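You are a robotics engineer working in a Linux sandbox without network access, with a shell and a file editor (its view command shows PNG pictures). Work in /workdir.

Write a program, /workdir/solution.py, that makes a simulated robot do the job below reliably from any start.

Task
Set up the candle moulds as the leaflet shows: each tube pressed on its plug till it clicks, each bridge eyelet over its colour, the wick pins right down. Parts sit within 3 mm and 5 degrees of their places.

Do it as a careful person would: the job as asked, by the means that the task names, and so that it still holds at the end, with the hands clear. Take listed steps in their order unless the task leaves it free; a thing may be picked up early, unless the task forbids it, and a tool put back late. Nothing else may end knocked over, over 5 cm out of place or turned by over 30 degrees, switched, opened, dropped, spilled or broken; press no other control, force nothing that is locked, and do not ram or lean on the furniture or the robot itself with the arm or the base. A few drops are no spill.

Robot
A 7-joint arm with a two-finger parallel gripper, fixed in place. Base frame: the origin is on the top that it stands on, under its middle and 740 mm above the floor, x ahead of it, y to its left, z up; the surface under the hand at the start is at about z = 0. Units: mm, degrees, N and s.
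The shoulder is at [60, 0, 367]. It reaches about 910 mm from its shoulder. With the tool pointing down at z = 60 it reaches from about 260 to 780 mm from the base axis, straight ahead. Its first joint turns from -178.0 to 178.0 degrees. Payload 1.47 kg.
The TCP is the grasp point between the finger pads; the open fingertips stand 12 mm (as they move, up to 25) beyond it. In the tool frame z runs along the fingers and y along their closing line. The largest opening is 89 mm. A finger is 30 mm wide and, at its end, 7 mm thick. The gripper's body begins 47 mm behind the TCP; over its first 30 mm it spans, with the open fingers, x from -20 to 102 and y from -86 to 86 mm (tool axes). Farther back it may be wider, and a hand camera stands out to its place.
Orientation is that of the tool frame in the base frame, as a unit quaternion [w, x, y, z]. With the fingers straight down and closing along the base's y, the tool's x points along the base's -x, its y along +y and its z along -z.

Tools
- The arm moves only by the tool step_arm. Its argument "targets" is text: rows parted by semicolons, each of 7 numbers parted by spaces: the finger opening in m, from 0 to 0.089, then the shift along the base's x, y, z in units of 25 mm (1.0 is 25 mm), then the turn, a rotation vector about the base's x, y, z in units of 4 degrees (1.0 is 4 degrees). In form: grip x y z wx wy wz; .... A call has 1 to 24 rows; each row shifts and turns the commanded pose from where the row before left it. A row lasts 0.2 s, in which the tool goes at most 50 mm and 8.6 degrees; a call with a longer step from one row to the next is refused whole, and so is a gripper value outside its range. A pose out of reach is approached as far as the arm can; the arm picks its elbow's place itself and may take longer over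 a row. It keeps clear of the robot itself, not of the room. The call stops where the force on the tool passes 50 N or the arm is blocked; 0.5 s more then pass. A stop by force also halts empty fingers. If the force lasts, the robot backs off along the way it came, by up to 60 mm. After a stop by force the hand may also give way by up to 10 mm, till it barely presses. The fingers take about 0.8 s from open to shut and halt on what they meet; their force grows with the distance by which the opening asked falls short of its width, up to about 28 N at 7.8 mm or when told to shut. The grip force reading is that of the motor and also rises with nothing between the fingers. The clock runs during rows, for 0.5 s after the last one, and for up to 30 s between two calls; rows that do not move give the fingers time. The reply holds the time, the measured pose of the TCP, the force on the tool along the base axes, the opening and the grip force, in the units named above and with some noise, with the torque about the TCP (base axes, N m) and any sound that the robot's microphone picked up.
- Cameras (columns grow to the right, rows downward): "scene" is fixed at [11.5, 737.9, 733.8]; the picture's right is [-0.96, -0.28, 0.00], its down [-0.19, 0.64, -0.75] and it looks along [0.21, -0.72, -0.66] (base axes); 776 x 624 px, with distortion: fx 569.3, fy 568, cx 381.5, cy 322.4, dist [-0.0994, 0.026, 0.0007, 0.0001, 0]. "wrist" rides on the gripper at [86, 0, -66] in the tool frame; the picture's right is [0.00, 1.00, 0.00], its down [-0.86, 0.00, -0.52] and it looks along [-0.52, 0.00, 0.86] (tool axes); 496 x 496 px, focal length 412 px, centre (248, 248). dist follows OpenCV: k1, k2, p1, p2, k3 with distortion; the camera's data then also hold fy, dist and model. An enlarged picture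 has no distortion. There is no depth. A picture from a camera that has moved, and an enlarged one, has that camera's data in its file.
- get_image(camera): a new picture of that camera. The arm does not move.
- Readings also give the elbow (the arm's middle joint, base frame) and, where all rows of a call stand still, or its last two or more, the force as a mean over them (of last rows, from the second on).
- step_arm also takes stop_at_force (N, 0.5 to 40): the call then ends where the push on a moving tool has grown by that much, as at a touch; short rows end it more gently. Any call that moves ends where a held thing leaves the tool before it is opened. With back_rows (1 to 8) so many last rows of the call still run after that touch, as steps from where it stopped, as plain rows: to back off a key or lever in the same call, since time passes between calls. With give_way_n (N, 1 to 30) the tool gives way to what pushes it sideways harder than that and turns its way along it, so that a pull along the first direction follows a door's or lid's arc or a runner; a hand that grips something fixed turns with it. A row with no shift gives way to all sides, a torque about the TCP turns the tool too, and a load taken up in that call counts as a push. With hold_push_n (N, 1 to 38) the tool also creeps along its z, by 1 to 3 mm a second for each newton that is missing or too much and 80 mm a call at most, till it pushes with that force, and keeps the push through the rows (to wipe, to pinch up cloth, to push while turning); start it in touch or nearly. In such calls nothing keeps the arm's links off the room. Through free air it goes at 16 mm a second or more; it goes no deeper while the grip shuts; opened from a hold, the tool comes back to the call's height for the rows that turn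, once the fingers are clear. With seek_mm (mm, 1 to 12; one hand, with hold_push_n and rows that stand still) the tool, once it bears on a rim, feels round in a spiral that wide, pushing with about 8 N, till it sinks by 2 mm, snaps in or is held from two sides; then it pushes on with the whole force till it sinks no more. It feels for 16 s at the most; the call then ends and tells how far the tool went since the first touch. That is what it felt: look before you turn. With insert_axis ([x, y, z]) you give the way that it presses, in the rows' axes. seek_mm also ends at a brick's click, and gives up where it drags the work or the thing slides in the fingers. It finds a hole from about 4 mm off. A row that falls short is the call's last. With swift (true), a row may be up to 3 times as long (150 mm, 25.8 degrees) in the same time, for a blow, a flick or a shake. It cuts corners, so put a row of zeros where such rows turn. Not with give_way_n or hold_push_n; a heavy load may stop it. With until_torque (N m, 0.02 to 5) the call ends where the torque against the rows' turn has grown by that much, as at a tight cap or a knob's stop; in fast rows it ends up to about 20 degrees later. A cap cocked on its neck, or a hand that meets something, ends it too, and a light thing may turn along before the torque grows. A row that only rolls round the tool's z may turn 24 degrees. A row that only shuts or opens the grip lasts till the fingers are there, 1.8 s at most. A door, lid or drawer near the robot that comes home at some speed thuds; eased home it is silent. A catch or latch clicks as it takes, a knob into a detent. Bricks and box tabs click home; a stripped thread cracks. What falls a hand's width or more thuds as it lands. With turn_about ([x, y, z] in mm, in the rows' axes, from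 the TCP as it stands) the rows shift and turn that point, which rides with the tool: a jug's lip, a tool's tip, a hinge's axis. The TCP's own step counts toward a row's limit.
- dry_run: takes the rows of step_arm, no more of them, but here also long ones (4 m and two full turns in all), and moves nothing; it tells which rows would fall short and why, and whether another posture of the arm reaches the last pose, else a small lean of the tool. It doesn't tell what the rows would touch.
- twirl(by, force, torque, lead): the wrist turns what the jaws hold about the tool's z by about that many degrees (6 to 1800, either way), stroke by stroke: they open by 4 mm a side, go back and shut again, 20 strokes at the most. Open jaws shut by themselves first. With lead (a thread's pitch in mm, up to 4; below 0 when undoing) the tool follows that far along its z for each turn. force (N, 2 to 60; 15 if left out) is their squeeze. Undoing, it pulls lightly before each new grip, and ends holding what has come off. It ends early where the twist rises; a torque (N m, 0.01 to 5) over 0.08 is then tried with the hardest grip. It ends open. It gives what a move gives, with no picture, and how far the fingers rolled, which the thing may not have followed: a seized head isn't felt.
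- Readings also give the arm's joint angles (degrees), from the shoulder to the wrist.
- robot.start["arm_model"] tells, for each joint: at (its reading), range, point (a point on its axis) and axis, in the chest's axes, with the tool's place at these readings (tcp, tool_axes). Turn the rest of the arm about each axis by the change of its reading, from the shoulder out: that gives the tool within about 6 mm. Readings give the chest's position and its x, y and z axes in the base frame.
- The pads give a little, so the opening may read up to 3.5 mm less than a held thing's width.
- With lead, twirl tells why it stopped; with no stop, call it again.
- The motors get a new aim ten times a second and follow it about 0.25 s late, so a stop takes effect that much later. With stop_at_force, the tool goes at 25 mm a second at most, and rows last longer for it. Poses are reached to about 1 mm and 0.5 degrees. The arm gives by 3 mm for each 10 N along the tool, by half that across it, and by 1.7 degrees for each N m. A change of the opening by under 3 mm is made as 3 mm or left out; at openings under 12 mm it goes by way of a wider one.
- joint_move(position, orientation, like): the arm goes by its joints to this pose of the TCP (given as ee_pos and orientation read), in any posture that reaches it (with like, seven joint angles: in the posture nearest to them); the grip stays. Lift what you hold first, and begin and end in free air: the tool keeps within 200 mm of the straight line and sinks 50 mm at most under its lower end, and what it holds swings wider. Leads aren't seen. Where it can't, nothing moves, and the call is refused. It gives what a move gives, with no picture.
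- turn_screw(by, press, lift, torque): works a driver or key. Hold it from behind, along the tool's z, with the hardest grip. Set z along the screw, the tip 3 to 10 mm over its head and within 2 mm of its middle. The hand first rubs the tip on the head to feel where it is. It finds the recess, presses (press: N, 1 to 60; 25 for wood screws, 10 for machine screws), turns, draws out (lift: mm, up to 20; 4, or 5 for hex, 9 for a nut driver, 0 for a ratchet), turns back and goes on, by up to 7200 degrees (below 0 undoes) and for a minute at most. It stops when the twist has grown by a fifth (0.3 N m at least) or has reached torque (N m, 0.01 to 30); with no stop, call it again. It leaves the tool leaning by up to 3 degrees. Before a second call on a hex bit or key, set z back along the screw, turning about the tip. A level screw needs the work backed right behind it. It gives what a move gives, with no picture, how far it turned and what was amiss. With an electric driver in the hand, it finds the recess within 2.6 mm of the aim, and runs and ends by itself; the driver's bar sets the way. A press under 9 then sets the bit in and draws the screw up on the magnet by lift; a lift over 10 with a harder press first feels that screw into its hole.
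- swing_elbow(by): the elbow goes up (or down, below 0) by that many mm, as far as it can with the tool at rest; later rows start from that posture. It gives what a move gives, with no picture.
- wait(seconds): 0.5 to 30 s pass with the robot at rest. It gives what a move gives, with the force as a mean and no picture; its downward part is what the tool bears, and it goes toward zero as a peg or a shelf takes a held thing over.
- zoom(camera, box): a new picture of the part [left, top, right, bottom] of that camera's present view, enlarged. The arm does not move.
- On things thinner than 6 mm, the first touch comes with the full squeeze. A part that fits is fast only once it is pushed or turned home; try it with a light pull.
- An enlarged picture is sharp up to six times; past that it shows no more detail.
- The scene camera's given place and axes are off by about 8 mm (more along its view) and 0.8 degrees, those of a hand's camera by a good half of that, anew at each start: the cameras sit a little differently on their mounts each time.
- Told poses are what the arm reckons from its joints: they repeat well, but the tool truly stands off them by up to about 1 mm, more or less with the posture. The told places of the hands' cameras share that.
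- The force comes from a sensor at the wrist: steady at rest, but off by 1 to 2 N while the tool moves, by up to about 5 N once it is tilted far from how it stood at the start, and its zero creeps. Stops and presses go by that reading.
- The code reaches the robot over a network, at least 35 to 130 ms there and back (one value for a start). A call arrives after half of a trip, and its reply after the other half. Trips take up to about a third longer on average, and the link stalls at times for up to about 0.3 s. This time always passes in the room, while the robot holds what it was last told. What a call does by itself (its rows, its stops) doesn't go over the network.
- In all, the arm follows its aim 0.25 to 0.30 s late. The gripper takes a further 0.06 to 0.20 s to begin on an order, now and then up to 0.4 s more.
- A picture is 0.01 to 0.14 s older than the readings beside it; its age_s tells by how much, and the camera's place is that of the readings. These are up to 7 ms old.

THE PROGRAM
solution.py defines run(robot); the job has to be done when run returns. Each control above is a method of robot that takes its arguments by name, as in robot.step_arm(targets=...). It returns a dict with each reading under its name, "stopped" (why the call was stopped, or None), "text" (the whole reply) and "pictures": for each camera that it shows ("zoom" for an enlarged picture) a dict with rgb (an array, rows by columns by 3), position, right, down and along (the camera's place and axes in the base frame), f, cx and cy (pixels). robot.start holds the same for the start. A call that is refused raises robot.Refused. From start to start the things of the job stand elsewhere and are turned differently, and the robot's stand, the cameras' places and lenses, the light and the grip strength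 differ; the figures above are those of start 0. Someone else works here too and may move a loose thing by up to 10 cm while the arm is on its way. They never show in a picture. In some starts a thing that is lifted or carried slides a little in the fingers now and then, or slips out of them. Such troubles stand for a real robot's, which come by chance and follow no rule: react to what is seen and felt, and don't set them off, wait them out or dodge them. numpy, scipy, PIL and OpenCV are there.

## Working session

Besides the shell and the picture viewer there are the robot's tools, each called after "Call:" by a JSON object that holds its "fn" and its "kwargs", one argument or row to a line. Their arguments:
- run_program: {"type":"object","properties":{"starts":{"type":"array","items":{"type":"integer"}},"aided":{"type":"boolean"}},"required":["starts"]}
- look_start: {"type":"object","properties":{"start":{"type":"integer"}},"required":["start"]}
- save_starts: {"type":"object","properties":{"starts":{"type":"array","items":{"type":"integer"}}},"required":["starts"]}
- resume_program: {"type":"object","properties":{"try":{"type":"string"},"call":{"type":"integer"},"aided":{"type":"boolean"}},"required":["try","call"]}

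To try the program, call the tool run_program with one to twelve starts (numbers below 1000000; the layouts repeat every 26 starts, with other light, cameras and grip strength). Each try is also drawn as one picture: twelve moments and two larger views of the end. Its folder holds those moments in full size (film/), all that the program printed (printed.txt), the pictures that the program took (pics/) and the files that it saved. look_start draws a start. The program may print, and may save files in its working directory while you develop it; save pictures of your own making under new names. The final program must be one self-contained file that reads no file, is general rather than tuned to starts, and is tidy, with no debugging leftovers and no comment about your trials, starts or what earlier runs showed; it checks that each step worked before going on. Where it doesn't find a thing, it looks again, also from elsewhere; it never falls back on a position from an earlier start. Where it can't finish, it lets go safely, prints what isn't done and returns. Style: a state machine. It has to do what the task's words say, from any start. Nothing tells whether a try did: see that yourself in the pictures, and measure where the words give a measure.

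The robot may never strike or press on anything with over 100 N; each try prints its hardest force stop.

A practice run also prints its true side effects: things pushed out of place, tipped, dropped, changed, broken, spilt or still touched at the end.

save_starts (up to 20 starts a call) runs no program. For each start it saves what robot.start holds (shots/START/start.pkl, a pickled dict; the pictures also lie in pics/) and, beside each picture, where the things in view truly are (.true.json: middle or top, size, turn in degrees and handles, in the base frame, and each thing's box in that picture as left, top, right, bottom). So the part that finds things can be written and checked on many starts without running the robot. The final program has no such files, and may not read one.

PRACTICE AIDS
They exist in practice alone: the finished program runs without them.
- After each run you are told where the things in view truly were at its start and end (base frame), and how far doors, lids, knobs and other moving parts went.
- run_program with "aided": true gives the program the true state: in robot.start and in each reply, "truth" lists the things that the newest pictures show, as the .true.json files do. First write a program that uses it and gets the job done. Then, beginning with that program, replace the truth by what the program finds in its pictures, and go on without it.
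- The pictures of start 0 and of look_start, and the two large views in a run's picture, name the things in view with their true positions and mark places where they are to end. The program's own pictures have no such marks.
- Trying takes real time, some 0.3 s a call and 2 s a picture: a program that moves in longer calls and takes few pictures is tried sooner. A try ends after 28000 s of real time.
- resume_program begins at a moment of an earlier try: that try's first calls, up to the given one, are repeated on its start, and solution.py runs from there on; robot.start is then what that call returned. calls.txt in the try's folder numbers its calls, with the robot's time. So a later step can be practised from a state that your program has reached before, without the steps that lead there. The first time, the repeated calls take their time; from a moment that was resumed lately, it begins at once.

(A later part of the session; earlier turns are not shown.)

```bash
cd /workdir && ls && wc -l src/* && cat src/a_head.py src/b_kin.py src/c_body.py
```

```text
dev
pics
runs
shots
solution.py
src
start0
tmp
  123 src/a_head.py
   65 src/b_kin.py
   45 src/c_body.py
   98 src/d_solids.py
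   69 src/e_shapes.py
  232 src/f_vision.py
   95 src/g_space.py
   97 src/h_arm.py
  134 src/i_find.py
  117 src/j_parts.py
   57 src/k_world.py
 1132 total
"""Sets up the candle moulds: plugs, tubes, bridge and wick pins, in the leaflet's order.

Units are mm, degrees and N, in the robot's base frame unless a name says otherwise.
"""
import copy
import itertools

import cv2
import numpy as np
from scipy import fft, ndimage
from scipy.spatial.transform import Rotation

# ---------------------------------------------------------------- geometry

EX, EY, EZ = np.eye(3)


class Trouble(Exception):
    """A step did not work."""


def norm(v):
    return np.linalg.norm(v, axis=-1)


def unit(v):
    v = np.asarray(v, float)
    return v / np.maximum(norm(v)[..., None], 1e-12)


def dot(a, b):
    return (a * b).sum(-1)


def wrap(angle):
    return (angle + 180.0) % 360.0 - 180.0


def angle_between(a, b):
    return np.degrees(np.arccos(np.clip(dot(unit(a), unit(b)), -1, 1)))


def bearing(v):
    return np.degrees(np.arctan2(v[..., 1], v[..., 0]))


def heading(angle):
    a = np.radians(angle)
    return np.stack([np.cos(a), np.sin(a), np.zeros_like(a)], -1)


def pose(position=(0, 0, 0), axes=None):
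    """A 4x4 pose, or an array of them."""
    position = np.asarray(position, float)
    axes = np.eye(3) if axes is None else np.asarray(axes, float)
    out = np.zeros(np.broadcast_shapes(position.shape[:-1], axes.shape[:-2]) + (4, 4))
    out[..., :3, :3], out[..., :3, 3], out[..., 3, 3] = axes, position, 1
    return out


def spin(vector):
    """The pose that turns about the origin by a rotation vector."""
    vector = np.asarray(vector, float)
    axes = Rotation.from_rotvec(vector.reshape(-1, 3), degrees=True).as_matrix()
    return pose(axes=axes.reshape(vector.shape[:-1] + (3, 3)))


def turn(axis, angle):
    return spin(np.asarray(angle, float)[..., None] * axis)


def inverse(t):
    axes = np.swapaxes(t[..., :3, :3], -1, -2)
    return pose(-(axes @ t[..., :3, 3:])[..., 0], axes)


def apply(t, points):
    return np.asarray(points, float) @ np.swapaxes(t[..., :3, :3], -1, -2) + (
        t[..., None, :3, 3] if t.ndim > 2 else t[:3, 3])


def origin(t):
    return t[..., :3, 3]


def z_axis(t):
    return t[..., :3, 2]


def shifted(t, by):
    return pose(by) @ t


def rotation_between(a, b):
    """The rotation vector that turns the axes of pose a into those of pose b."""
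    return Rotation.from_matrix(b[:3, :3] @ a[:3, :3].T).as_rotvec(degrees=True)


def moved(t, shift, rotation):
    """Pose t, turned about its own origin and shifted."""
    return pose(origin(t) + shift, spin(rotation)[..., :3, :3] @ t[:3, :3])


def blend(a, b, shares):
    shares = np.asarray(shares, float)[..., None]
    return moved(a, shares * (origin(b) - origin(a)), shares * rotation_between(a, b))


def along(position, axis):
    """A pose with this z axis, and its x axis level."""
    z = unit(axis)
    x = np.cross(EZ, z)
    x = unit(x) if norm(x) > 1e-6 else EX
    return pose(position, np.stack([x, np.cross(z, x), z], -1))


def flat(x, y, z, yaw):
    return pose(np.stack(np.broadcast_arrays(x, y, z), -1)) @ turn(EZ, yaw)


def grid(*values):
    return [v.ravel().astype(float) for v in np.meshgrid(*values, indexing="ij")]


# ---------------------------------------------------------------- the arm's kinematics

SHOULDER = np.array([60.0, 0.0, 367.0])
JOINT_POINTS = SHOULDER + np.array([[0, 0, 0], [0, 0, 0], [0, 0, 293], [52.5, 0, 293], [-25, 0, 635.5],
                                    [-25, 0, 635.5], [-101, 0, 732.5]])
JOINT_AXES = np.array([EZ, EY, EZ, EY, EZ, EY, EZ])
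TOOL_AT_ZERO = pose(SHOULDER + [-101, 0, 882.3], np.diag([-1.0, -1.0, 1.0]))
JOINT_LOW = np.array([-175, -116, -175, -3, -175, -95, -175.0])
JOINT_HIGH = np.array([175, 118, 175, 181, 175, 178, 175.0])


def link_poses(joints):
    """How each of the seven links has moved from the zero posture."""
    joints = np.asarray(joints, float)
    t, out = np.eye(4), []
    for i, (point, axis) in enumerate(zip(JOINT_POINTS, JOINT_AXES)):
        t = t @ pose(point) @ turn(axis, joints[..., i]) @ pose(-point)
        out.append(t)
    return out


def tool_pose(joints):
    return link_poses(joints)[6] @ TOOL_AT_ZERO


def postures(tool, last):
    """The elbow-up joint angles for tool poses, given the last joint's angle; NaN where out of reach."""
    last = np.asarray(last, float)
    c, s = np.cos(np.radians(last))[..., None], np.sin(np.radians(last))[..., None]
    z6 = z_axis(tool) + 0 * c
    x6 = -c * tool[..., :3, 0] + s * tool[..., :3, 1]
    y6 = np.cross(z6, x6)
    span = origin(tool) - 246.8 * z6 + 76 * x6 - SHOULDER
    length = norm(span)
    upper, lower = np.array([52.5, 293.0]), np.array([-77.5, 342.5])
    with np.errstate(invalid="ignore", divide="ignore"):
        bend = np.arccos((length ** 2 - upper @ upper - lower @ lower) / (2 * norm(upper) * norm(lower)))
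        q4 = bend + np.arctan2(*upper) - np.arctan2(*lower)
        span_x = upper[0] * np.cos(q4) - upper[1] * np.sin(q4) + lower[0]
        span_z = upper[0] * np.sin(q4) + upper[1] * np.cos(q4) + lower[1]
        a, b = dot(span, x6), dot(span, z6)
        swing = np.arccos(span_z / np.hypot(a, b))
        both = []
        for phase in (np.arctan2(a, b) + swing, np.arctan2(a, b) - swing):
            z4 = np.sin(phase)[..., None] * x6 + np.cos(phase)[..., None] * z6
            x4 = (span - span_z[..., None] * z4) / span_x[..., None]
            y4 = np.cross(z4, x4)
            z3 = np.cos(q4)[..., None] * z4 - np.sin(q4)[..., None] * x4
            side = np.cross(EZ, z3)
            side = unit(side * np.where(dot(side, y4) < 0, -1, 1)[..., None])
            ahead = np.cross(side, EZ)
            q1 = np.arctan2(ahead[..., 1], ahead[..., 0])
            q2 = np.arctan2(dot(z3, ahead), z3[..., 2])
            q3 = np.arctan2(dot(np.cross(side, y4), z3), dot(side, y4))
            q5 = np.arctan2(-dot(y6, x4), dot(y6, y4))
            joints = np.degrees(np.stack([q1, q2, q3, q4, q5, -phase, np.radians(last) + 0 * q1], -1))
            joints[..., 5] = wrap(joints[..., 5])
            both.append((joints, y4[..., 0] * -span[..., 1] + y4[..., 1] * span[..., 0]))
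    return np.where((both[0][1] > both[1][1])[..., None], both[0][0], both[1][0])


def joint_margin(joints):
    return np.nan_to_num(np.minimum(joints - JOINT_LOW, JOINT_HIGH - joints).min(-1), nan=-99)


# ---------------------------------------------------------------- the robot's shape, as balls

# Link number, middle (from the shoulder, in the zero posture) and radius.
ARM_BALLS = np.array([
    [3, 30, 0, 250, 50], [3, 52, -10, 293, 52], [4, 52, -75, 293, 52], [4, 15, -65, 345, 48],
    [4, -25, -45, 400, 48], [4, -25, -10, 445, 48], [5, -25, -10, 490, 44], [5, -25, -40, 535, 40],
    [5, -25, -58, 585, 38], [5, -25, -58, 635, 44], [6, -25, -5, 635, 48], [6, -30, 25, 640, 44],
    [6, -63, 0, 645, 50], [6, -101, 0, 625, 46], [6, -101, 0, 660, 44], [6, -101, 0, 700, 43]], float)


def finger_reach(opening):
    """How far the fingertips stand beyond the TCP: the linkage swings them forward as it shuts."""
    return 12.3 + np.sqrt(55 ** 2 - (opening / 2 - 9) ** 2) - 42.04


def finger_balls(opening):
    face, tip = opening / 2, finger_reach(opening)
    swing = np.array([face - 9, tip + 29.74]) / 55
    elbow = np.array([35, -90.7]) + 45 * swing + 22 * np.array([swing[1], -swing[0]])
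    balls = [(x, face + 3.5, tip - back, 3.5) for x in (-12.5, -6, 0, 6, 12.5) for back in (3.2, 9)]
    balls += [(x, face + 6, tip - back, 6) for x in (-10.5, 0, 10.5) for back in (16, 25, 34)]
    balls += [(x, face + 12, tip - 45, 9) for x in (-9, 9)]
    balls += [(0, face + 20, tip - 52, 12), (0, face + 26, tip - 62, 12), (0, *elbow, 12)]
    balls = np.array(balls)
    return np.vstack([balls, balls * [1, -1, 1, 1]])


HOUSING_BALLS = np.array(
    [(x, y, -58, 12) for x in (-9, 9) for y in (-38, -19, 0, 19, 38)]
    + [(0, y, z, r) for y in (-26, 0, 26) for z, r in ((-80, 27), (-105, 31))]
    + [(0, y, -132, 38) for y in (-12, 12)] + [(0, 0, -160, 40), (0, 48, -163, 14), (0, -48, -163, 14)]
    + [(-42, y, z, 15) for y in (-9, 9) for z in (-90, -115)]
    + [(92, 0, -78, 26), (68, 0, -100, 13), (48, 0, -114, 13)], float)


def hand_balls(opening):
    return np.vstack([finger_balls(opening), HOUSING_BALLS])


def arm_balls(joints):
    """The middles of the arm's balls, from the elbow to the flange."""
    links = link_poses(joints)
    return np.stack([links[int(b[0]) - 1][..., :3, :] @ np.append(SHOULDER + b[1:4], 1) for b in ARM_BALLS], -2)
```

```bash
cd /workdir && cat src/d_solids.py src/e_shapes.py
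```

```text
# ---------------------------------------------------------------- solids and the parts' shapes


class Solid:
    """A box, or a cylinder round its z axis."""

    def __init__(self, frame, half, is_round):
        self.frame, self.half, self.is_round = frame, np.array(half, float), is_round
        self.back = inverse(frame)

    def placed(self, t, grow=0.0):
        return Solid(t @ self.frame, self.half + grow, self.is_round)

    def distance(self, points):
        p = np.abs(points @ self.back[:3, :3].T + self.back[:3, 3])
        x, y, z = (p[..., i] - self.half[i] for i in range(3))
        if self.is_round:
            x = y = np.hypot(p[..., 0], p[..., 1]) - self.half[0]
            outside = np.hypot(np.maximum(x, 0), np.maximum(z, 0))
        else:
            outside = np.sqrt(np.maximum(x, 0) ** 2 + np.maximum(y, 0) ** 2 + np.maximum(z, 0) ** 2)
        return outside + np.minimum(np.maximum(np.maximum(x, y), z), 0)

    def crossing(self, start, end):
        """At what share of the way from start to end a line enters; inf where it misses."""
        a = start @ self.back[:3, :3].T + self.back[:3, 3]
        d = (end - start) @ self.back[:3, :3].T + 1e-9
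        near, far = (-self.half - a) / d, (self.half - a) / d
        enter, leave = np.minimum(near, far).max(-1), np.maximum(near, far).min(-1)
        if self.is_round:
            dd, ad = dot(d[..., :2], d[..., :2]), dot(a[..., :2], d[..., :2])
            square = ad ** 2 - dd * (dot(a[..., :2], a[..., :2]) - self.half[0] ** 2)
            root = np.sqrt(np.maximum(square, 0))
            enter, leave = np.maximum(enter, (-ad - root) / dd), np.minimum(leave, (-ad + root) / dd)
        return np.where((enter < leave) & (leave > 0) & (enter < 1), enter, np.inf)


def box(x, y, z):
    spans = np.array([x, y, z], float)
    return Solid(pose(spans.mean(1)), np.abs(spans[:, 1] - spans[:, 0]) / 2, False)


def cylinder(radius, low, high, x=0.0, y=0.0):
    return Solid(pose((x, y, (low + high) / 2)), (radius, radius, (high - low) / 2), True)


def hidden(solids, eye, points):
    out = np.zeros(np.broadcast_shapes(np.shape(eye), points.shape)[:-1], bool)
    for solid in solids:
        out |= np.isfinite(solid.crossing(eye, points))
    return out


def box_edges(solid):
    edges = []
    for corner in itertools.product((-1, 1), repeat=3):
        for i in range(3):
            if corner[i] < 0:
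                edges.append(apply(solid.frame, solid.half * [corner, np.where(np.arange(3) == i, 1, corner)]))
    return edges


class Shape:
    """What a thing fills, and the edges by which it is seen.

    rings are circles (x, z, radius) round the z direction, barrels are cylinders (x, radius, low, high)
    seen by their outline, and lines are straight edges.
    """

    def __init__(self, solids, rings=(), barrels=(), lines=(), spacing=2.5):
        self.solids, self.rings, self.barrels, self.lines, self.spacing = solids, rings, barrels, lines, spacing
        self.cores = [solid.placed(np.eye(4), -0.15) for solid in solids]

    def curves(self, eye):
        """Points and tangents of each edge, for an eye given in the shape's own frame."""
        for x, z, radius in self.rings:
            spokes = heading(np.linspace(0, 360, max(20, int(6.3 * radius / self.spacing)), endpoint=False))
            yield [x, 0, z] + radius * spokes, np.cross(EZ, spokes)
        lines = list(self.lines)
        for x, radius, low, high in self.barrels:
            to_eye = eye[:2] - [x, 0]
            if norm(to_eye) > 1.3 * radius:
                for side in (-1, 1):
                    spoke = radius * heading(bearing(to_eye) + side * np.degrees(np.arccos(radius / norm(to_eye))))
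                    lines.append((spoke + [x, 0, low], spoke + [x, 0, high]))
        for a, b in np.array(lines, float):
            count = int(np.clip(norm(b - a) / self.spacing, 2, 60))
            yield a + (np.arange(count)[:, None] + 0.5) / count * (b - a), np.tile(unit(b - a), (count, 1))

    def edges(self, eye):
        """The points and tangents of the edges that the shape itself does not hide, and their curves' numbers."""
        points, tangents = zip(*self.curves(eye))
        numbers = np.repeat(np.arange(len(points)), [len(p) for p in points])
        points, tangents = np.vstack(points), np.vstack(tangents)
        shown = ~hidden(self.cores, eye, points) & (norm(np.cross(tangents, unit(points - eye))) > 0.3)
        return points[shown], tangents[shown], numbers[shown]


COLOURS = ("red", "yellow", "teal")
TUBE_RADIUS = dict(zip(COLOURS, (16.0, 20.0, 24.0)))
SEAT_X = dict(zip(COLOURS, (-70.0, -6.0, 66.0)))
STAND_TOP, SEAT_FLOOR, POST_X, POST_SHOULDER, POST_TOP = 25.0, 20.0, 118.0, 108.0, 124.0
FLANGE_TOP, PLUG_HEIGHT, TUBE_LENGTH, BAND = 14.0, 22.0, 70.0, (52.0, 62.0)
BRIDGE_THICKNESS, PIN_NECK, PIN_LENGTH = 10.0, 92.0, 110.0
BOARD_TOP, REST_TOP, HOLDER_TOP, HOLDERS = 8.0, 16.0, 53.0, ((-60.0, 35.0), (0.0, 35.0), (60.0, 35.0))


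def plug_shape(radius):
    flange, spigot = radius + 1.5, radius - 2.7
    return Shape([cylinder(flange, 0, FLANGE_TOP), cylinder(spigot, FLANGE_TOP, 20), cylinder(spigot - 1.3, 20, 22)],
                 rings=[(0, 0, flange), (0, FLANGE_TOP, flange), (0, FLANGE_TOP, spigot), (0, 20, spigot),
                        (0, PLUG_HEIGHT, spigot - 1.3)],
                 barrels=[(0, flange, 0, FLANGE_TOP), (0, spigot, FLANGE_TOP, 20)], spacing=2.0)


def tube_shape(radius):
    return Shape([cylinder(radius, 0, TUBE_LENGTH)],
                 rings=[(0, z, r) for z in (0, TUBE_LENGTH) for r in (radius, radius - 1.6)]
                 + [(0, z, radius + 0.3) for z in BAND],
                 barrels=[(0, radius, 0, TUBE_LENGTH)], spacing=2.0)


def stand_shape():
    base = box((-132, 132), (-42, 42), (0, STAND_TOP))
    posts = [(x, r, low, high) for x in (-POST_X, POST_X)
             for r, low, high in ((7.0, STAND_TOP, POST_SHOULDER), (4.0, POST_SHOULDER, POST_TOP - 1))]
    rings = [(SEAT_X[c], STAND_TOP, TUBE_RADIUS[c] + 3.3) for c in COLOURS]
    rings += [(x, z, r) for x in (-POST_X, POST_X) for z, r in ((POST_SHOULDER, 7.0), (POST_TOP, 3.0))]
    return Shape([base] + [cylinder(r, low, high, x) for x, r, low, high in posts], rings, posts,
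                 [edge for edge in box_edges(base) if edge[:, 2].min() > 0])


def bridge_shape():
    bar = box((-130, 130), (-10, 10), (0, BRIDGE_THICKNESS))
    rings = [(SEAT_X[c], BRIDGE_THICKNESS, r) for c in COLOURS for r in (7.5, 4.3)]
    rings += [(x, z, 4.7) for x in (-POST_X, POST_X) for z in (0, BRIDGE_THICKNESS)]
    return Shape([bar], rings, lines=box_edges(bar))


def pin_shape():
    return Shape([cylinder(1.5, 0, PIN_NECK), cylinder(7.5, 94.5, 107.5), cylinder(5, 107.5, PIN_LENGTH)],
                 rings=[(0, 94.5, 7.5), (0, 107.5, 7.5), (0, PIN_LENGTH, 5)],
                 barrels=[(0, 1.5, 2, PIN_NECK), (0, 7.5, 94.5, 107.5)], spacing=1.5)


def board_shape(length, width, holders=(), rests=()):
    """A felt board with a wooden rim."""
    slab = box((-length / 2, length / 2), (-width / 2, width / 2), (0, BOARD_TOP))
    felt = Solid(slab.frame, slab.half - [5, 5, 0], False)
    return Shape([slab] + [cylinder(8, 0, HOLDER_TOP, x, y) for x, y in holders] + list(rests),
                 lines=[edge for edge in box_edges(felt) if edge[:, 2].min() > 0], spacing=4)


def leaflet_shape():
    """A card that leans back (toward +y) from its lower edge on the x axis, on two props and a flat foot."""
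    lean = turn(EX, 60)
    card = box((-210, 210), (0, 303), (-3, 0))
    return Shape([card.placed(lean), box((-210, 210), (10, 193), (0, 2)), box((-175, 175), (70, 175), (0, 110))],
                 lines=[apply(lean, edge) for edge in box_edges(card) if edge[:, 2].min() > -1], spacing=6)


PLUG = {c: plug_shape(TUBE_RADIUS[c]) for c in COLOURS}
TUBE = {c: tube_shape(TUBE_RADIUS[c]) for c in COLOURS}
STAND, BRIDGE, PIN, LEAFLET = stand_shape(), bridge_shape(), pin_shape(), leaflet_shape()
TUBE_BOARD = board_shape(180, 230)
PIN_BOARD = board_shape(270, 140, HOLDERS, [box((x - 7, x + 7), (-55, -15), (0, REST_TOP)) for x in (-38, 38)])
```

```bash
cd /workdir && cat src/f_vision.py src/g_space.py
```

```text
# ---------------------------------------------------------------- pictures

CAMERA_IN_TOOL = pose((86.3, 0, -66.5), np.array([[0, -0.856, -0.517], [1, 0, 0], [0, -0.517, 0.856]]))


def finger_solids(opening):
    """What the fingers hide, in the tool frame."""
    face, tip = opening / 2, finger_reach(opening)
    return [box((-x, x), (side * (face - 0.7), side * (face + thick)), (tip + low, tip + high))
            for side in (-1, 1) for x, thick, low, high in ((17, 8.5, -14, 0.8), (17, 15, -42, -10), (17, 45, -75, -36))]


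class View:
    """A picture with the camera that took it; mount is the correction of the camera's told pose."""

    def __init__(self, picture, mount=None, screens=()):
        self.rgb = np.asarray(picture["rgb"])[..., :3].astype(np.float32)
        axes = np.stack([picture["right"], picture["down"], picture["along"]], -1)
        self.told = pose(picture["position"], Rotation.from_matrix(axes).as_matrix())
        self.f, self.middle = picture["f"], np.array([picture["cx"], picture["cy"]]) - 0.5
        self.size = np.array(self.rgb.shape[1::-1])
        self.screens = list(screens)
        self.cache = {}
        self.remount(np.eye(4) if mount is None else mount)

    def remount(self, mount):
        self.pose = self.told @ mount
        self.eye = origin(self.pose)

    def depth(self, points):
        return (points - self.eye) @ z_axis(self.pose)

    def project(self, points):
        p = (points - self.eye) @ self.pose[:3, :3]
        return self.middle + self.f * p[..., :2] / np.maximum(p[..., 2:], 1e-3)

    def rays(self, pixels):
        slopes = (np.asarray(pixels, float) - self.middle) / self.f
        return slopes @ self.pose[:3, :2].T + z_axis(self.pose)

    def at_height(self, pixels, z):
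        rays = self.rays(pixels)
        return self.eye + rays * ((z - self.eye[2]) / np.minimum(rays[..., 2], -1e-3))[..., None]

    def shows(self, points, blockers=(), border=2):
        pixels = self.project(points)
        inside = ((pixels > border) & (pixels < self.size - 1 - border)).all(-1)
        inside[inside] = ~hidden(self.screens + list(blockers), self.eye, points[inside])
        return inside

    def tones(self, blur):
        """The picture's log brightness and two log colour ratios, blurred."""
        blur = round(blur, 1)
        if blur not in self.cache:
            r, g, b = np.moveaxis(np.log(cv2.GaussianBlur(self.rgb, (0, 0), blur) + 8), -1, 0)
            self.cache[blur] = np.dstack([(r + g + b) / 3, r - g, b - g])
        return self.cache[blur]


def sample(image, pixels):
    rows = np.asarray(pixels, np.float32).reshape(-1, 2)
    count, width = len(rows), 1024
    rows = np.vstack([rows, np.zeros((width - count % width, 2), np.float32)]).reshape(-1, width, 2)
    values = cv2.remap(image, np.clip(rows, -9, 9999), None, cv2.INTER_LINEAR, borderMode=cv2.BORDER_REPLICATE)
    return values.reshape(-1, *image.shape[2:])[:count].reshape(pixels.shape[:-1] + image.shape[2:])


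# ---------------------------------------------------------------- fitting a shape's edges to pictures

HALF_SCAN = 16


class Scan:
    """How strong the picture's edges are along short lines across a shape's expected edges."""

    def __init__(self, view, shape, at, reach, blockers):
        points, tangents, numbers = shape.edges(apply(inverse(at), view.eye))
        shown = view.shows(apply(at, points), blockers, border=6)
        self.view, self.own, self.numbers = view, points[shown], numbers[shown]
        self.points = apply(at, self.own)
        self.count = len(self.points)
        if self.count == 0:
            return
        self.pixels = view.project(self.points)
        tangents = unit(view.project(self.points + 0.1 * tangents[shown] @ at[:3, :3].T) - self.pixels)
        self.normals = tangents[:, ::-1] * [-1, 1]
        self.per_mm = view.f / np.median(view.depth(self.points))
        self.step = max(0.6, reach * self.per_mm / HALF_SCAN)
        across = np.arange(-HALF_SCAN - 1, HALF_SCAN + 2)[:, None, None] * self.step * self.normals[:, None, None]
        beside = np.linspace(-1, 1, 5)[:, None] * max(2.0, 0.6 * self.per_mm) * tangents[:, None, None]
        tones = sample(view.tones(max(0.8, 0.6 * self.step)), self.pixels[:, None, None] + across + beside).mean(2)
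        slope = (tones[:, 2:] - tones[:, :-2]) * [1, 0.8, 0.6]
        self.strength = norm(slope)
        self.noise = 0.012 + 1.5 * np.percentile(self.strength, 35)

    def support(self, width):
        """For each place on each line, how well an edge there agrees with the picture."""
        s = self.strength
        peaks = (s >= ndimage.maximum_filter1d(s, 3, axis=1)) * s ** 2 / (s ** 2 + (1.5 * self.noise) ** 2)
        peaks *= 0.6 + 0.4 * s / s.max(1, keepdims=True).clip(1e-6)
        peaks[:, [0, -1]] = 0
        places = np.arange(s.shape[1])
        spread = np.exp(-0.5 * ((places[:, None] - places) / width) ** 2)
        support = (peaks[:, :, None] * spread).max(1)
        support[:, [0, -1]] = support.mean(1, keepdims=True) * 0.5
        return support

    def nearest(self, width):
        """The offset (pixels) of the best edge near the middle of each line, and how far it is trusted."""
        s = self.strength
        inner, before, after = s[:, 1:-1], s[:, :-2], s[:, 2:]
        offsets = np.arange(1 - HALF_SCAN, HALF_SCAN) + np.clip(
            0.5 * (after - before) / np.maximum(2 * inner - before - after, 1e-9), -0.5, 0.5)
        offsets = offsets * self.step
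        trust = ((inner >= before) & (inner > after)) * inner ** 2 / (inner ** 2 + (1.5 * self.noise) ** 2)
        best = (trust * np.sqrt(inner) * np.exp(-0.5 * (offsets / width) ** 2)).argmax(1)
        rows = np.arange(self.count)
        return offsets[rows, best], trust[rows, best]

    def slopes(self, frame):
        """Pixels across each edge for a shift (mm) and a turn (degrees) of the shape in a frame's axes."""
        view = self.view
        across = self.normals @ view.pose[:3, :2].T * view.f
        across -= dot(self.normals, self.pixels - view.middle)[:, None] * z_axis(view.pose)
        across /= view.depth(self.points)[:, None]
        levers = np.radians(np.cross(self.points - origin(frame), across))
        return np.hstack([across @ frame[:3, :3], levers @ frame[:3, :3]])


def nudge(frame, change):
    """The motion that a shift and a turn in a frame's axes amount to."""
    return frame @ pose(change[:3]) @ spin(change[3:]) @ inverse(frame)


def search_edges(scans, frame, spread):
    """The change within about spread that lays the most expected edges on seen ones."""
    random = np.random.default_rng(0)
    slopes = [scan.slopes(frame) / scan.step for scan in scans]

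    def scores(changes, supports):
        total = 0
        for slope, support in zip(slopes, supports):
            places = np.clip(changes @ slope.T + HALF_SCAN + 0.5, 0, 2 * HALF_SCAN).astype(int)
            total = total + support[np.arange(len(support)), places].sum(1)
        return total / sum(map(len, slopes)) - 0.004 * ((changes / spread) ** 2).sum(1)

    changes = np.vstack([np.zeros(6), random.normal(size=(2500, 6)) * spread * random.uniform(0.4, 1.2, (2500, 1))])
    for width, keep, jitter in ((2.2, 40, 0.25), (1.6, 20, 0.12), (1.1, 8, 0.06), (0.9, 1, 0.0)):
        best = changes[np.argsort(-scores(changes, [scan.support(width) for scan in scans]))[:keep]]
        changes = np.vstack([best, np.repeat(best, 800 // keep, 0) + random.normal(size=(800, 6)) * spread * jitter])
    return best[0]


def edge_equations(scan, width):
    """Each edge point's offset from the seen edge (pixels), its weight, and whether it lies on one."""
    width = max(width * scan.per_mm, 1.0)
    offsets, trust = scan.nearest(width)
    weights = trust * np.exp(-0.5 * (offsets / width) ** 2) / (0.7 ** 2 + (0.12 * scan.per_mm) ** 2)
    return offsets, weights, (trust > 0.3) & (np.abs(offsets) < max(0.35 * scan.per_mm, 1.2))


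def fit(shape, at, views, spread, frame=None, blockers=(), reaches=(6.0, 2.5)):
    """Moves pose at till the shape's edges lie on those in the views; also gives the share that do.

    spread is how far it may be off: a shift and a turn along the axes of frame.
    """
    frame = pose(origin(at)) if frame is None else frame
    spread = np.maximum(np.array(spread, float), 1e-4)

    def scan_all(reach):
        scans = [Scan(view, shape, at, reach, blockers) for view in views]
        return [scan for scan in scans if scan.count >= 5]

    total = np.zeros(6)
    for reach in reaches:
        scans = scan_all(reach)
        if scans:
            change = search_edges(scans, frame, spread * reach / reaches[0])
            motion = nudge(frame, change)
            at, frame, total = motion @ at, motion @ frame, total + change
    agreement = 0.0
    for width in (0.6, 0.45, 0.3, 0.3, 0.2, 0.2):
        scans = scan_all(1.2)
        if not scans:
            break
        slopes = np.vstack([scan.slopes(frame) for scan in scans])
        offsets, weights, agrees = (np.concatenate(v) for v in zip(*(edge_equations(s, width) for s in scans)))
        normal = slopes.T @ (slopes * weights[:, None]) / 6 + np.diag(spread ** -2)
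        change = np.linalg.solve(normal, slopes.T @ (offsets * weights) / 6 - total / spread ** 2)
        motion = nudge(frame, change)
        at, frame, total, agreement = motion @ at, motion @ frame, total + change, agrees.mean()
    return at, agreement


def calibrate(shape, at, groups, sightings):
    """The camera's mount, and the level pose of a shape that stands on the table, from several places.

    groups holds the views of each place, sightings the shape's pose as fitted to them with the told mount.
    """
    rows = []
    for views, seen in zip(groups, sightings):
        for view in views:
            scan = Scan(view, shape, seen, 1.2, ())
            if scan.count:
                offsets, weights, _ = edge_equations(scan, 0.2)
                rows.append((view, scan.own, scan.pixels + offsets[:, None] * scan.normals, scan.normals,
                             np.sqrt(weights / 6), groups.index(views)))
    spread = np.array([4, 4, 6, 0.5, 0.5, 0.5, 50, 50, 10] + [0.3, 0.3, 0.3, 0.04, 0.04, 0.04] * len(groups))

    def unpack(x):
        return nudge(np.eye(4), x[:6]), at @ flat(x[6], x[7], 0, x[8])

    def misses(x):
        mount, place = unpack(x)
        mounts = [mount @ nudge(np.eye(4), play) for play in x[9:].reshape(-1, 6)]
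        out = [x / spread]
        for view, own, pixels, normals, weights, group in rows:
            view.remount(mounts[group])
            out.append(dot(view.project(apply(place, own)) - pixels, normals) * weights)
        return np.concatenate(out)

    x = np.zeros(len(spread))
    for _ in range(3):
        now = misses(x)
        slopes = np.stack([misses(x + 1e-3 * step) - now for step in np.eye(len(x))], -1) / 1e-3
        x -= np.linalg.lstsq(slopes, now, rcond=None)[0]
    mount, place = unpack(x)
    for view in itertools.chain(*groups):
        view.remount(mount)
    return mount, place, np.abs(x[9:] / spread[9:]).max()



# ---------------------------------------------------------------- free space

TABLE = box((-1500, 1500), (-1500, 1500), (-100, 0))
ROBOT_BASE = [box((-135, 135), (-130, 215), (68, 100)), cylinder(125, 0, 68), cylinder(35, 100, 1200, -100, 170),
              cylinder(65, 100, 115, SHOULDER[0]), cylinder(52, 100, 430, SHOULDER[0])]
FAR = 60.0


def gaps(points, radii, solids):
    """The least distance of each set of balls from each solid, up to FAR."""
    out = np.full(points.shape[:-2] + (len(solids),), FAR)
    if out.size:
        middle = points.reshape(-1, points.shape[-2], 3).mean(0)
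        scatter = norm(points - middle).reshape(-1, len(radii)).max(0) + radii
        for i, solid in enumerate(solids):
            near = solid.distance(middle) < scatter + FAR
            if near.any():
                out[..., i] = np.minimum((solid.distance(points[..., near, :]) - radii[near]).min(-1), FAR)
    return out


def crowding(gap):
    """A cost that grows as things come near, and is infinite where they would touch."""
    return np.where(gap.min(-1) > 0.8, (np.maximum(0, 1 - gap / 12) ** 3).sum(-1) * 20, np.inf)


def awkwardness(joints):
    cost = ((joints[..., 2] / 40) ** 2 + (joints[..., 4] / 100) ** 2 + (joints[..., 6] / 170) ** 2
            + np.maximum(0, 1 - joint_margin(joints) / 25) ** 2 * 8 + np.maximum(0, 1 - joints[..., 3] / 50) ** 2 * 8
            + np.maximum(0, 1 - np.abs(joints[..., 5]) / 15) * 0.5)
    return np.where((joint_margin(joints) > 2) & (np.abs(joints[..., 0]) < 140), cost, np.inf)


def best_postures(tools):
    """The least awkward joint angles for tool poses, and their cost."""
    last = np.zeros(tools.shape[:-2] + (1,))
    for trials in (np.arange(-160, 161, 10.0), np.arange(-5, 5.1)):
        joints = postures(tools[..., None, :, :], last + trials)
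        costs = awkwardness(joints)
        best = np.take_along_axis(joints, costs.argmin(-1)[..., None, None], -2)[..., 0, :]
        last = best[..., 6:]
    return best, costs.min(-1)


class Space:
    """The obstacles, as met by the arm with a given finger opening and the points of a load in the tool frame."""

    def __init__(self, solids, opening, load=()):
        self.solids = [TABLE] + ROBOT_BASE + list(solids)
        self.balls = np.vstack([hand_balls(opening)] + [np.append(point, 1.0) for point in load])

    def hand_gaps(self, tools):
        return gaps(apply(tools, self.balls[:, :3]), self.balls[:, 3], self.solids)

    def arm_gaps(self, joints):
        return gaps(arm_balls(joints), ARM_BALLS[:, 4] + 5, self.solids)

    def gaps(self, joints):
        return np.minimum(self.hand_gaps(tool_pose(joints)), self.arm_gaps(joints))

    def rate(self, tools):
        """Postures for tool poses, with a cost for awkward ones and for an arm that comes near things."""
        joints, costs = best_postures(tools)
        usable = np.isfinite(costs)
        costs[usable] += crowding(self.arm_gaps(joints[usable]))
        return joints, costs

    def route(self, start, goal):
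        """Postures to pass through from start to goal, as low as things allow."""
        needed = np.minimum(20.0, self.gaps(np.array([start, goal])).min(0) - 1.5)

        def is_free(a, b):
            shares = np.linspace(0, 1, int(np.abs(b - a).max() / 2) + 3)[:, None]
            return (self.gaps(a + shares * (b - a)) >= needed).all()

        def ways_out(joints):
            tool, ways = tool_pose(joints), [(0, joints)]
            offset = (origin(tool) - SHOULDER) * [1, 1, 0]
            for rise, pull in itertools.product((40, 90, 160, 250, 350), (0, 0.3, 0.7)):
                shift = rise * EZ + pull * (370 * unit(offset) - offset)
                options = postures(shifted(tool, shift), joints[6] + np.arange(-40, 41, 5))
                change = np.where(np.isfinite(awkwardness(options)), norm(options - joints), np.inf)
                if change.min() < 150:
                    ways.append((norm(shift) + 0.5 * rise, options[change.argmin()]))
            return ways

        if is_free(start, goal):
            return [goal]
        outs, ins = ([way for way in ways_out(end) if is_free(end, way[1])] for end in (start, goal))
        for (_, a), (_, b) in sorted(itertools.product(outs, ins), key=lambda pair: pair[0][0] + pair[1][0]):
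            if is_free(a, b):
                return [q for q in (a, b) if q is not start and q is not goal] + [goal]
        raise Trouble("there is no free way for the arm")
```

```bash
cd /workdir && cat src/h_arm.py src/i_find.py
```

```text
# ---------------------------------------------------------------- the arm

WIDE_OPEN = 89.0
WRIST_CAMERA = {"f": 412.0, "middle": 248.0, "size": 496}


class Arm:
    """Moves the robot and keeps its last readings."""

    def __init__(self, robot):
        self.robot = robot
        self.mount, self.calibrated = np.eye(4), False
        self.sounds = ""
        self.read(robot.start)
        self.aim, self.grip = self.tool, min(self.opening, WIDE_OPEN)

    def read(self, reply):
        w, x, y, z = reply["orientation"]
        self.tool = pose(reply["ee_pos"], Rotation.from_quat([x, y, z, w]).as_matrix())
        self.joints = np.array(reply["joint angles"], float)
        self.opening, self.squeeze = reply["opening"], reply["grasp_force"]
        self.force = np.array(reply.get("mean force", reply["wrist_force"]), float)
        self.sounds += str(reply.get("heard", ""))
        self.stopped = reply.get("stopped")

    def call(self, name, **arguments):
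        try:
            return getattr(self.robot, name)(**arguments)
        except self.robot.Refused as refusal:
            raise Trouble(f"{name} was refused: {refusal}") from refusal

    def rows(self, target, step, still):
        shift, rotation = origin(target) - origin(self.aim), rotation_between(self.aim, target)
        count = int(np.ceil(max(norm(shift) / step, norm(rotation) / 6) - 1e-3))
        steps = [np.append(shift / 25, rotation / 4) / max(count, 1)] * count + [np.zeros(6)] * still
        return [" ".join(f"{value:.5f}" for value in (self.grip / 1000, *row)) for row in steps or [np.zeros(6)]]

    def line(self, target, step=20.0, still=1, **options):
        """Moves the tool straight to a pose; tells whether it got there without a stop."""
        rows, start = self.rows(target, step, still), self.aim
        for first in range(0, len(rows), 24):
            self.read(self.call("step_arm", targets=";".join(rows[first:first + 24]), **options))
            if self.stopped:
                way = origin(target) - origin(start)
                share = dot(origin(self.tool) - origin(start), way) / max(dot(way, way), 1e-9)
                self.aim = blend(start, target, share) if "row's line" in self.stopped else self.tool
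                return False
        self.aim = target
        return True

    def shift(self, by, **options):
        return self.line(shifted(self.aim, by), **options)

        self.grip = float(np.clip(opening, 0, WIDE_OPEN))
        self.line(self.aim, still=3)

    def travel(self, route):
        """Goes through a list of postures, in legs that are short enough to stay near the straight line."""
        for goal in route:
            start = self.joints
            legs = int(np.abs((goal - start) / [50, 45, 60, 60, 80, 70, 200]).max()) + 1
            for leg in range(1, legs + 1):
                joints = start + (goal - start) * leg / legs
                target = tool_pose(joints)
                x, y, z, w = Rotation.from_matrix(target[:3, :3]).as_quat()
                self.read(self.call("joint_move", position=origin(target).tolist(), like=joints.tolist(),
                                    orientation=[float(w), float(x), float(y), float(z)]))
                self.aim = self.tool if self.stopped else target
                if self.stopped:
                    raise Trouble(f"the arm stopped on its way: {self.stopped}")

    def view(self, reply, name):
        slack = 0.0 if self.calibrated else 5.0
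        screens = [solid.placed(self.tool, slack) for solid in finger_solids(self.opening)]
        return View(reply["pictures"][name], self.mount, screens + ROBOT_BASE)

    def look(self):
        return self.view(self.call("get_image", camera="wrist"), "wrist")

    def look_at(self, points, margin):
        """An enlarged picture of some points and a margin round them; None where they are out of view."""
        f, middle, size = WRIST_CAMERA.values()
        local = apply(inverse(self.tool @ CAMERA_IN_TOOL @ self.mount), np.reshape(points, (-1, 3)))
        if local[:, 2].min() < 30:
            return None
        pixels, border = middle + f * local[:, :2] / local[:, 2:], f * margin / local[:, 2:]
        low, high = (pixels - border).min(0).clip(0, size), (pixels + border).max(0).clip(0, size)
        if (high - low).min() < 8:
            return None
        side = int(np.clip((high - low).max(), size / 6, size))
        if side > 0.9 * size:
            return self.look()
        left, top = (int(value) for value in np.clip((low + high - side) / 2, 0, size - side))
        return self.view(self.call("zoom", camera="wrist", box=[left, top, left + side, top + side]), "zoom")


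# ---------------------------------------------------------------- finding the large, level things

CELL, MAP_CORNER, MAP_CELLS = 3.0, np.array([-300.0, -960.0]), (400, 640)


def above(value, limit, softness):
    return np.clip(0.5 + (value - limit) / (2 * softness), 0, 1)


def edge_feature(tones):
    """The doubled angle of the edge in each cell, as a complex number of length up to one."""
    across, down = np.gradient(tones * [1, 1.5, 1.5], axis=(0, 1))
    doubled = ((across + 1j * down) ** 2).sum(-1)
    return doubled / (np.abs(doubled) + 0.06 ** 2)


def dark_grey(tones):
    return above(tones[..., 2], -0.1, 0.06) * above(-tones[..., 0], -4.85, 0.2)


def paper_white(tones):
    return above(tones[..., 2], -0.16, 0.06) * above(tones[..., 0], 4.95, 0.25)


def level_map(views, z, feature):
    """A feature of the views, laid on the level plane at height z."""
    x, y = np.indices(MAP_CELLS) * CELL + MAP_CORNER[:, None, None]
    points = np.dstack([x, y, np.full(MAP_CELLS, z)])
    total, weights = 0, 0.01
    for view in views:
        shown = np.kron(view.shows(points[2::4, 2::4], border=6), np.ones((4, 4)))
        weight = shown * ((view.eye[2] - z) / norm(points - view.eye)) ** 4
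        total = total + weight * feature(sample(view.tones(1.0), view.project(points)))
        weights = weights + weight
    return total / weights


def edge_layer(shape, z):
    """A shape's edges at height z, as a layer: the feature, its height, points, weights and how fast they turn."""
    points, tangents, _ = shape.edges(np.array([0.0, -300.0, 3000.0]))
    near = np.abs(points[:, 2] - z) < 4
    return edge_feature, z, points[near], -np.exp(2j * np.radians(bearing(tangents[near]))) / near.sum(), 2


def face_layer(feature, z, half_x, half_y, middle_y=0.0, border=0.0):
    """A rectangle that shows a feature, with a border that does not."""
    x, y = grid(np.arange(-half_x - 21, half_x + 22, 6), np.arange(-half_y - 21, half_y + 22, 6))
    outside = np.maximum(np.abs(x) - half_x, np.abs(y) - half_y)
    weights = 0.8 * (outside < 0) / (outside < 0).sum() - border * (outside > 6) / (outside > 6).sum()
    return feature, z, np.stack([x, y + middle_y, 0 * x], -1), weights, 0


LAYERS = {
    STAND: [edge_layer(STAND, STAND_TOP), face_layer(dark_grey, STAND_TOP, 132, 42, border=0.8)],
    TUBE_BOARD: [edge_layer(TUBE_BOARD, BOARD_TOP), face_layer(dark_grey, BOARD_TOP, 85, 110, border=0.8)],
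    PIN_BOARD: [edge_layer(PIN_BOARD, BOARD_TOP), face_layer(dark_grey, BOARD_TOP, 130, 65, border=0.8)],
    LEAFLET: [edge_layer(LEAFLET, 0), edge_layer(LEAFLET, 262), face_layer(paper_white, 40, 210, 24, 23),
              face_layer(paper_white, 222, 210, 24, 128)]}


def search_level(layers, views, count):
    """The poses on the table at which a thing's layers agree best with the views, with their scores."""
    blur = ndimage.fourier_gaussian(np.ones(MAP_CELLS), 1.0)
    spectra = [(fft.fft2(level_map(views, z, feature)) * blur).astype(np.complex64) for feature, z, *_ in layers]
    best, best_yaw = np.full(MAP_CELLS, -np.inf), np.zeros(MAP_CELLS)
    for yaw in np.arange(0, 360, 2.5):
        product = 0
        for spectrum, (_, _, points, weights, rate) in zip(spectra, layers):
            template = np.zeros(MAP_CELLS, np.complex64)
            cells = np.round(apply(turn(EZ, yaw), points)[:, :2] / CELL).astype(int)
            np.add.at(template, tuple(cells.T), weights * np.exp(1j * rate * np.radians(yaw)))
            product = product + spectrum * fft.fft2(template).conj()
        score = fft.ifft2(product).real
        best_yaw[score > best], best = yaw, np.maximum(score, best)
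    peaks = np.argwhere(best == ndimage.maximum_filter(best, 21))
    peaks = sorted(map(tuple, peaks), key=lambda cell: -best[cell])[:count]
    return [(flat(*(MAP_CORNER + CELL * np.array(cell)), 0, best_yaw[cell]), best[cell]) for cell in peaks]


def find_furniture(views):
    """The likeliest poses of the leaflet, the stand and the two boards, none on top of another."""
    shapes = (STAND, TUBE_BOARD, PIN_BOARD)
    choices = [choice for choice in itertools.product(*(search_level(LAYERS[shape], views, 5) for shape in shapes))
               if all(norm(origin(a[0]) - origin(b[0])) > 150 for a, b in itertools.combinations(choice, 2))]
    if not choices:
        raise Trouble("the stand and the boards were not found")
    found = dict(zip(shapes, max(choices, key=lambda choice: sum(score for _, score in choice))))
    found[LEAFLET] = search_level(LAYERS[LEAFLET], views, 1)[0]
    return found


def find_clutter(views):
    """Boxes round the large heaps of coloured cloth."""
    def vivid(tones):
        return ((tones[..., 2] > 0.22) | (tones[..., 1] < -0.35)).astype(float)

    mask = ndimage.binary_opening(ndimage.binary_closing(level_map(views, 45, vivid) > 0.5, iterations=3), iterations=4)
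    labels, count = ndimage.label(mask)
    heaps = []
    for label in range(1, count + 1):
        points = np.argwhere(labels == label) * CELL + MAP_CORNER
        if len(points) * CELL ** 2 > 5000:
            (x, y), (length, width), yaw = cv2.minAreaRect(points.astype(np.float32))
            heaps.append(Solid(flat(x, y, 38, yaw), (length / 2 + 18, width / 2 + 18, 38), False))
    return heaps


def find_bare_table(views):
    """Places where the table lies bare all round."""
    def wood_or_mat(tones):
        return ((tones[..., 2] < -0.12) & (tones[..., 2] > -0.6)).astype(float)

    clear = ndimage.distance_transform_edt(level_map(views, 0, wood_or_mat) > 0.5) * CELL
    cells = np.argwhere(clear[::10, ::10] > 55) * 10
    return np.column_stack([cells * CELL + MAP_CORNER, np.zeros(len(cells))])


def fit_stand(at, groups):
    """Calibrates the camera's mount on views of the stand from several places; gives it and the stand's pose."""
    trials = []
    for guess in (at, at @ turn(EZ, 180)):
        fits = [fit(STAND, guess, views, (7, 7, 6, 0.6, 0.6, 1.5), reaches=(16, 7, 2.5)) for views in groups]
        trials.append((np.mean([agreement for _, agreement in fits]), guess, fits))
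    _, at, fits = max(trials, key=lambda trial: trial[0])
    good = [i for i, (_, agreement) in enumerate(fits) if agreement > 0.55]
    if len(good) < 3:
        raise Trouble("the stand was not seen well")
    mount, at, play = calibrate(STAND, at, [groups[i] for i in good], [fits[i][0] for i in good])
    print([round(float(a),2) for t in trials for _,a in t[2]],round(play,1))
    if play > 4:
        raise Trouble("the views of the stand do not agree")
    return mount, at
```

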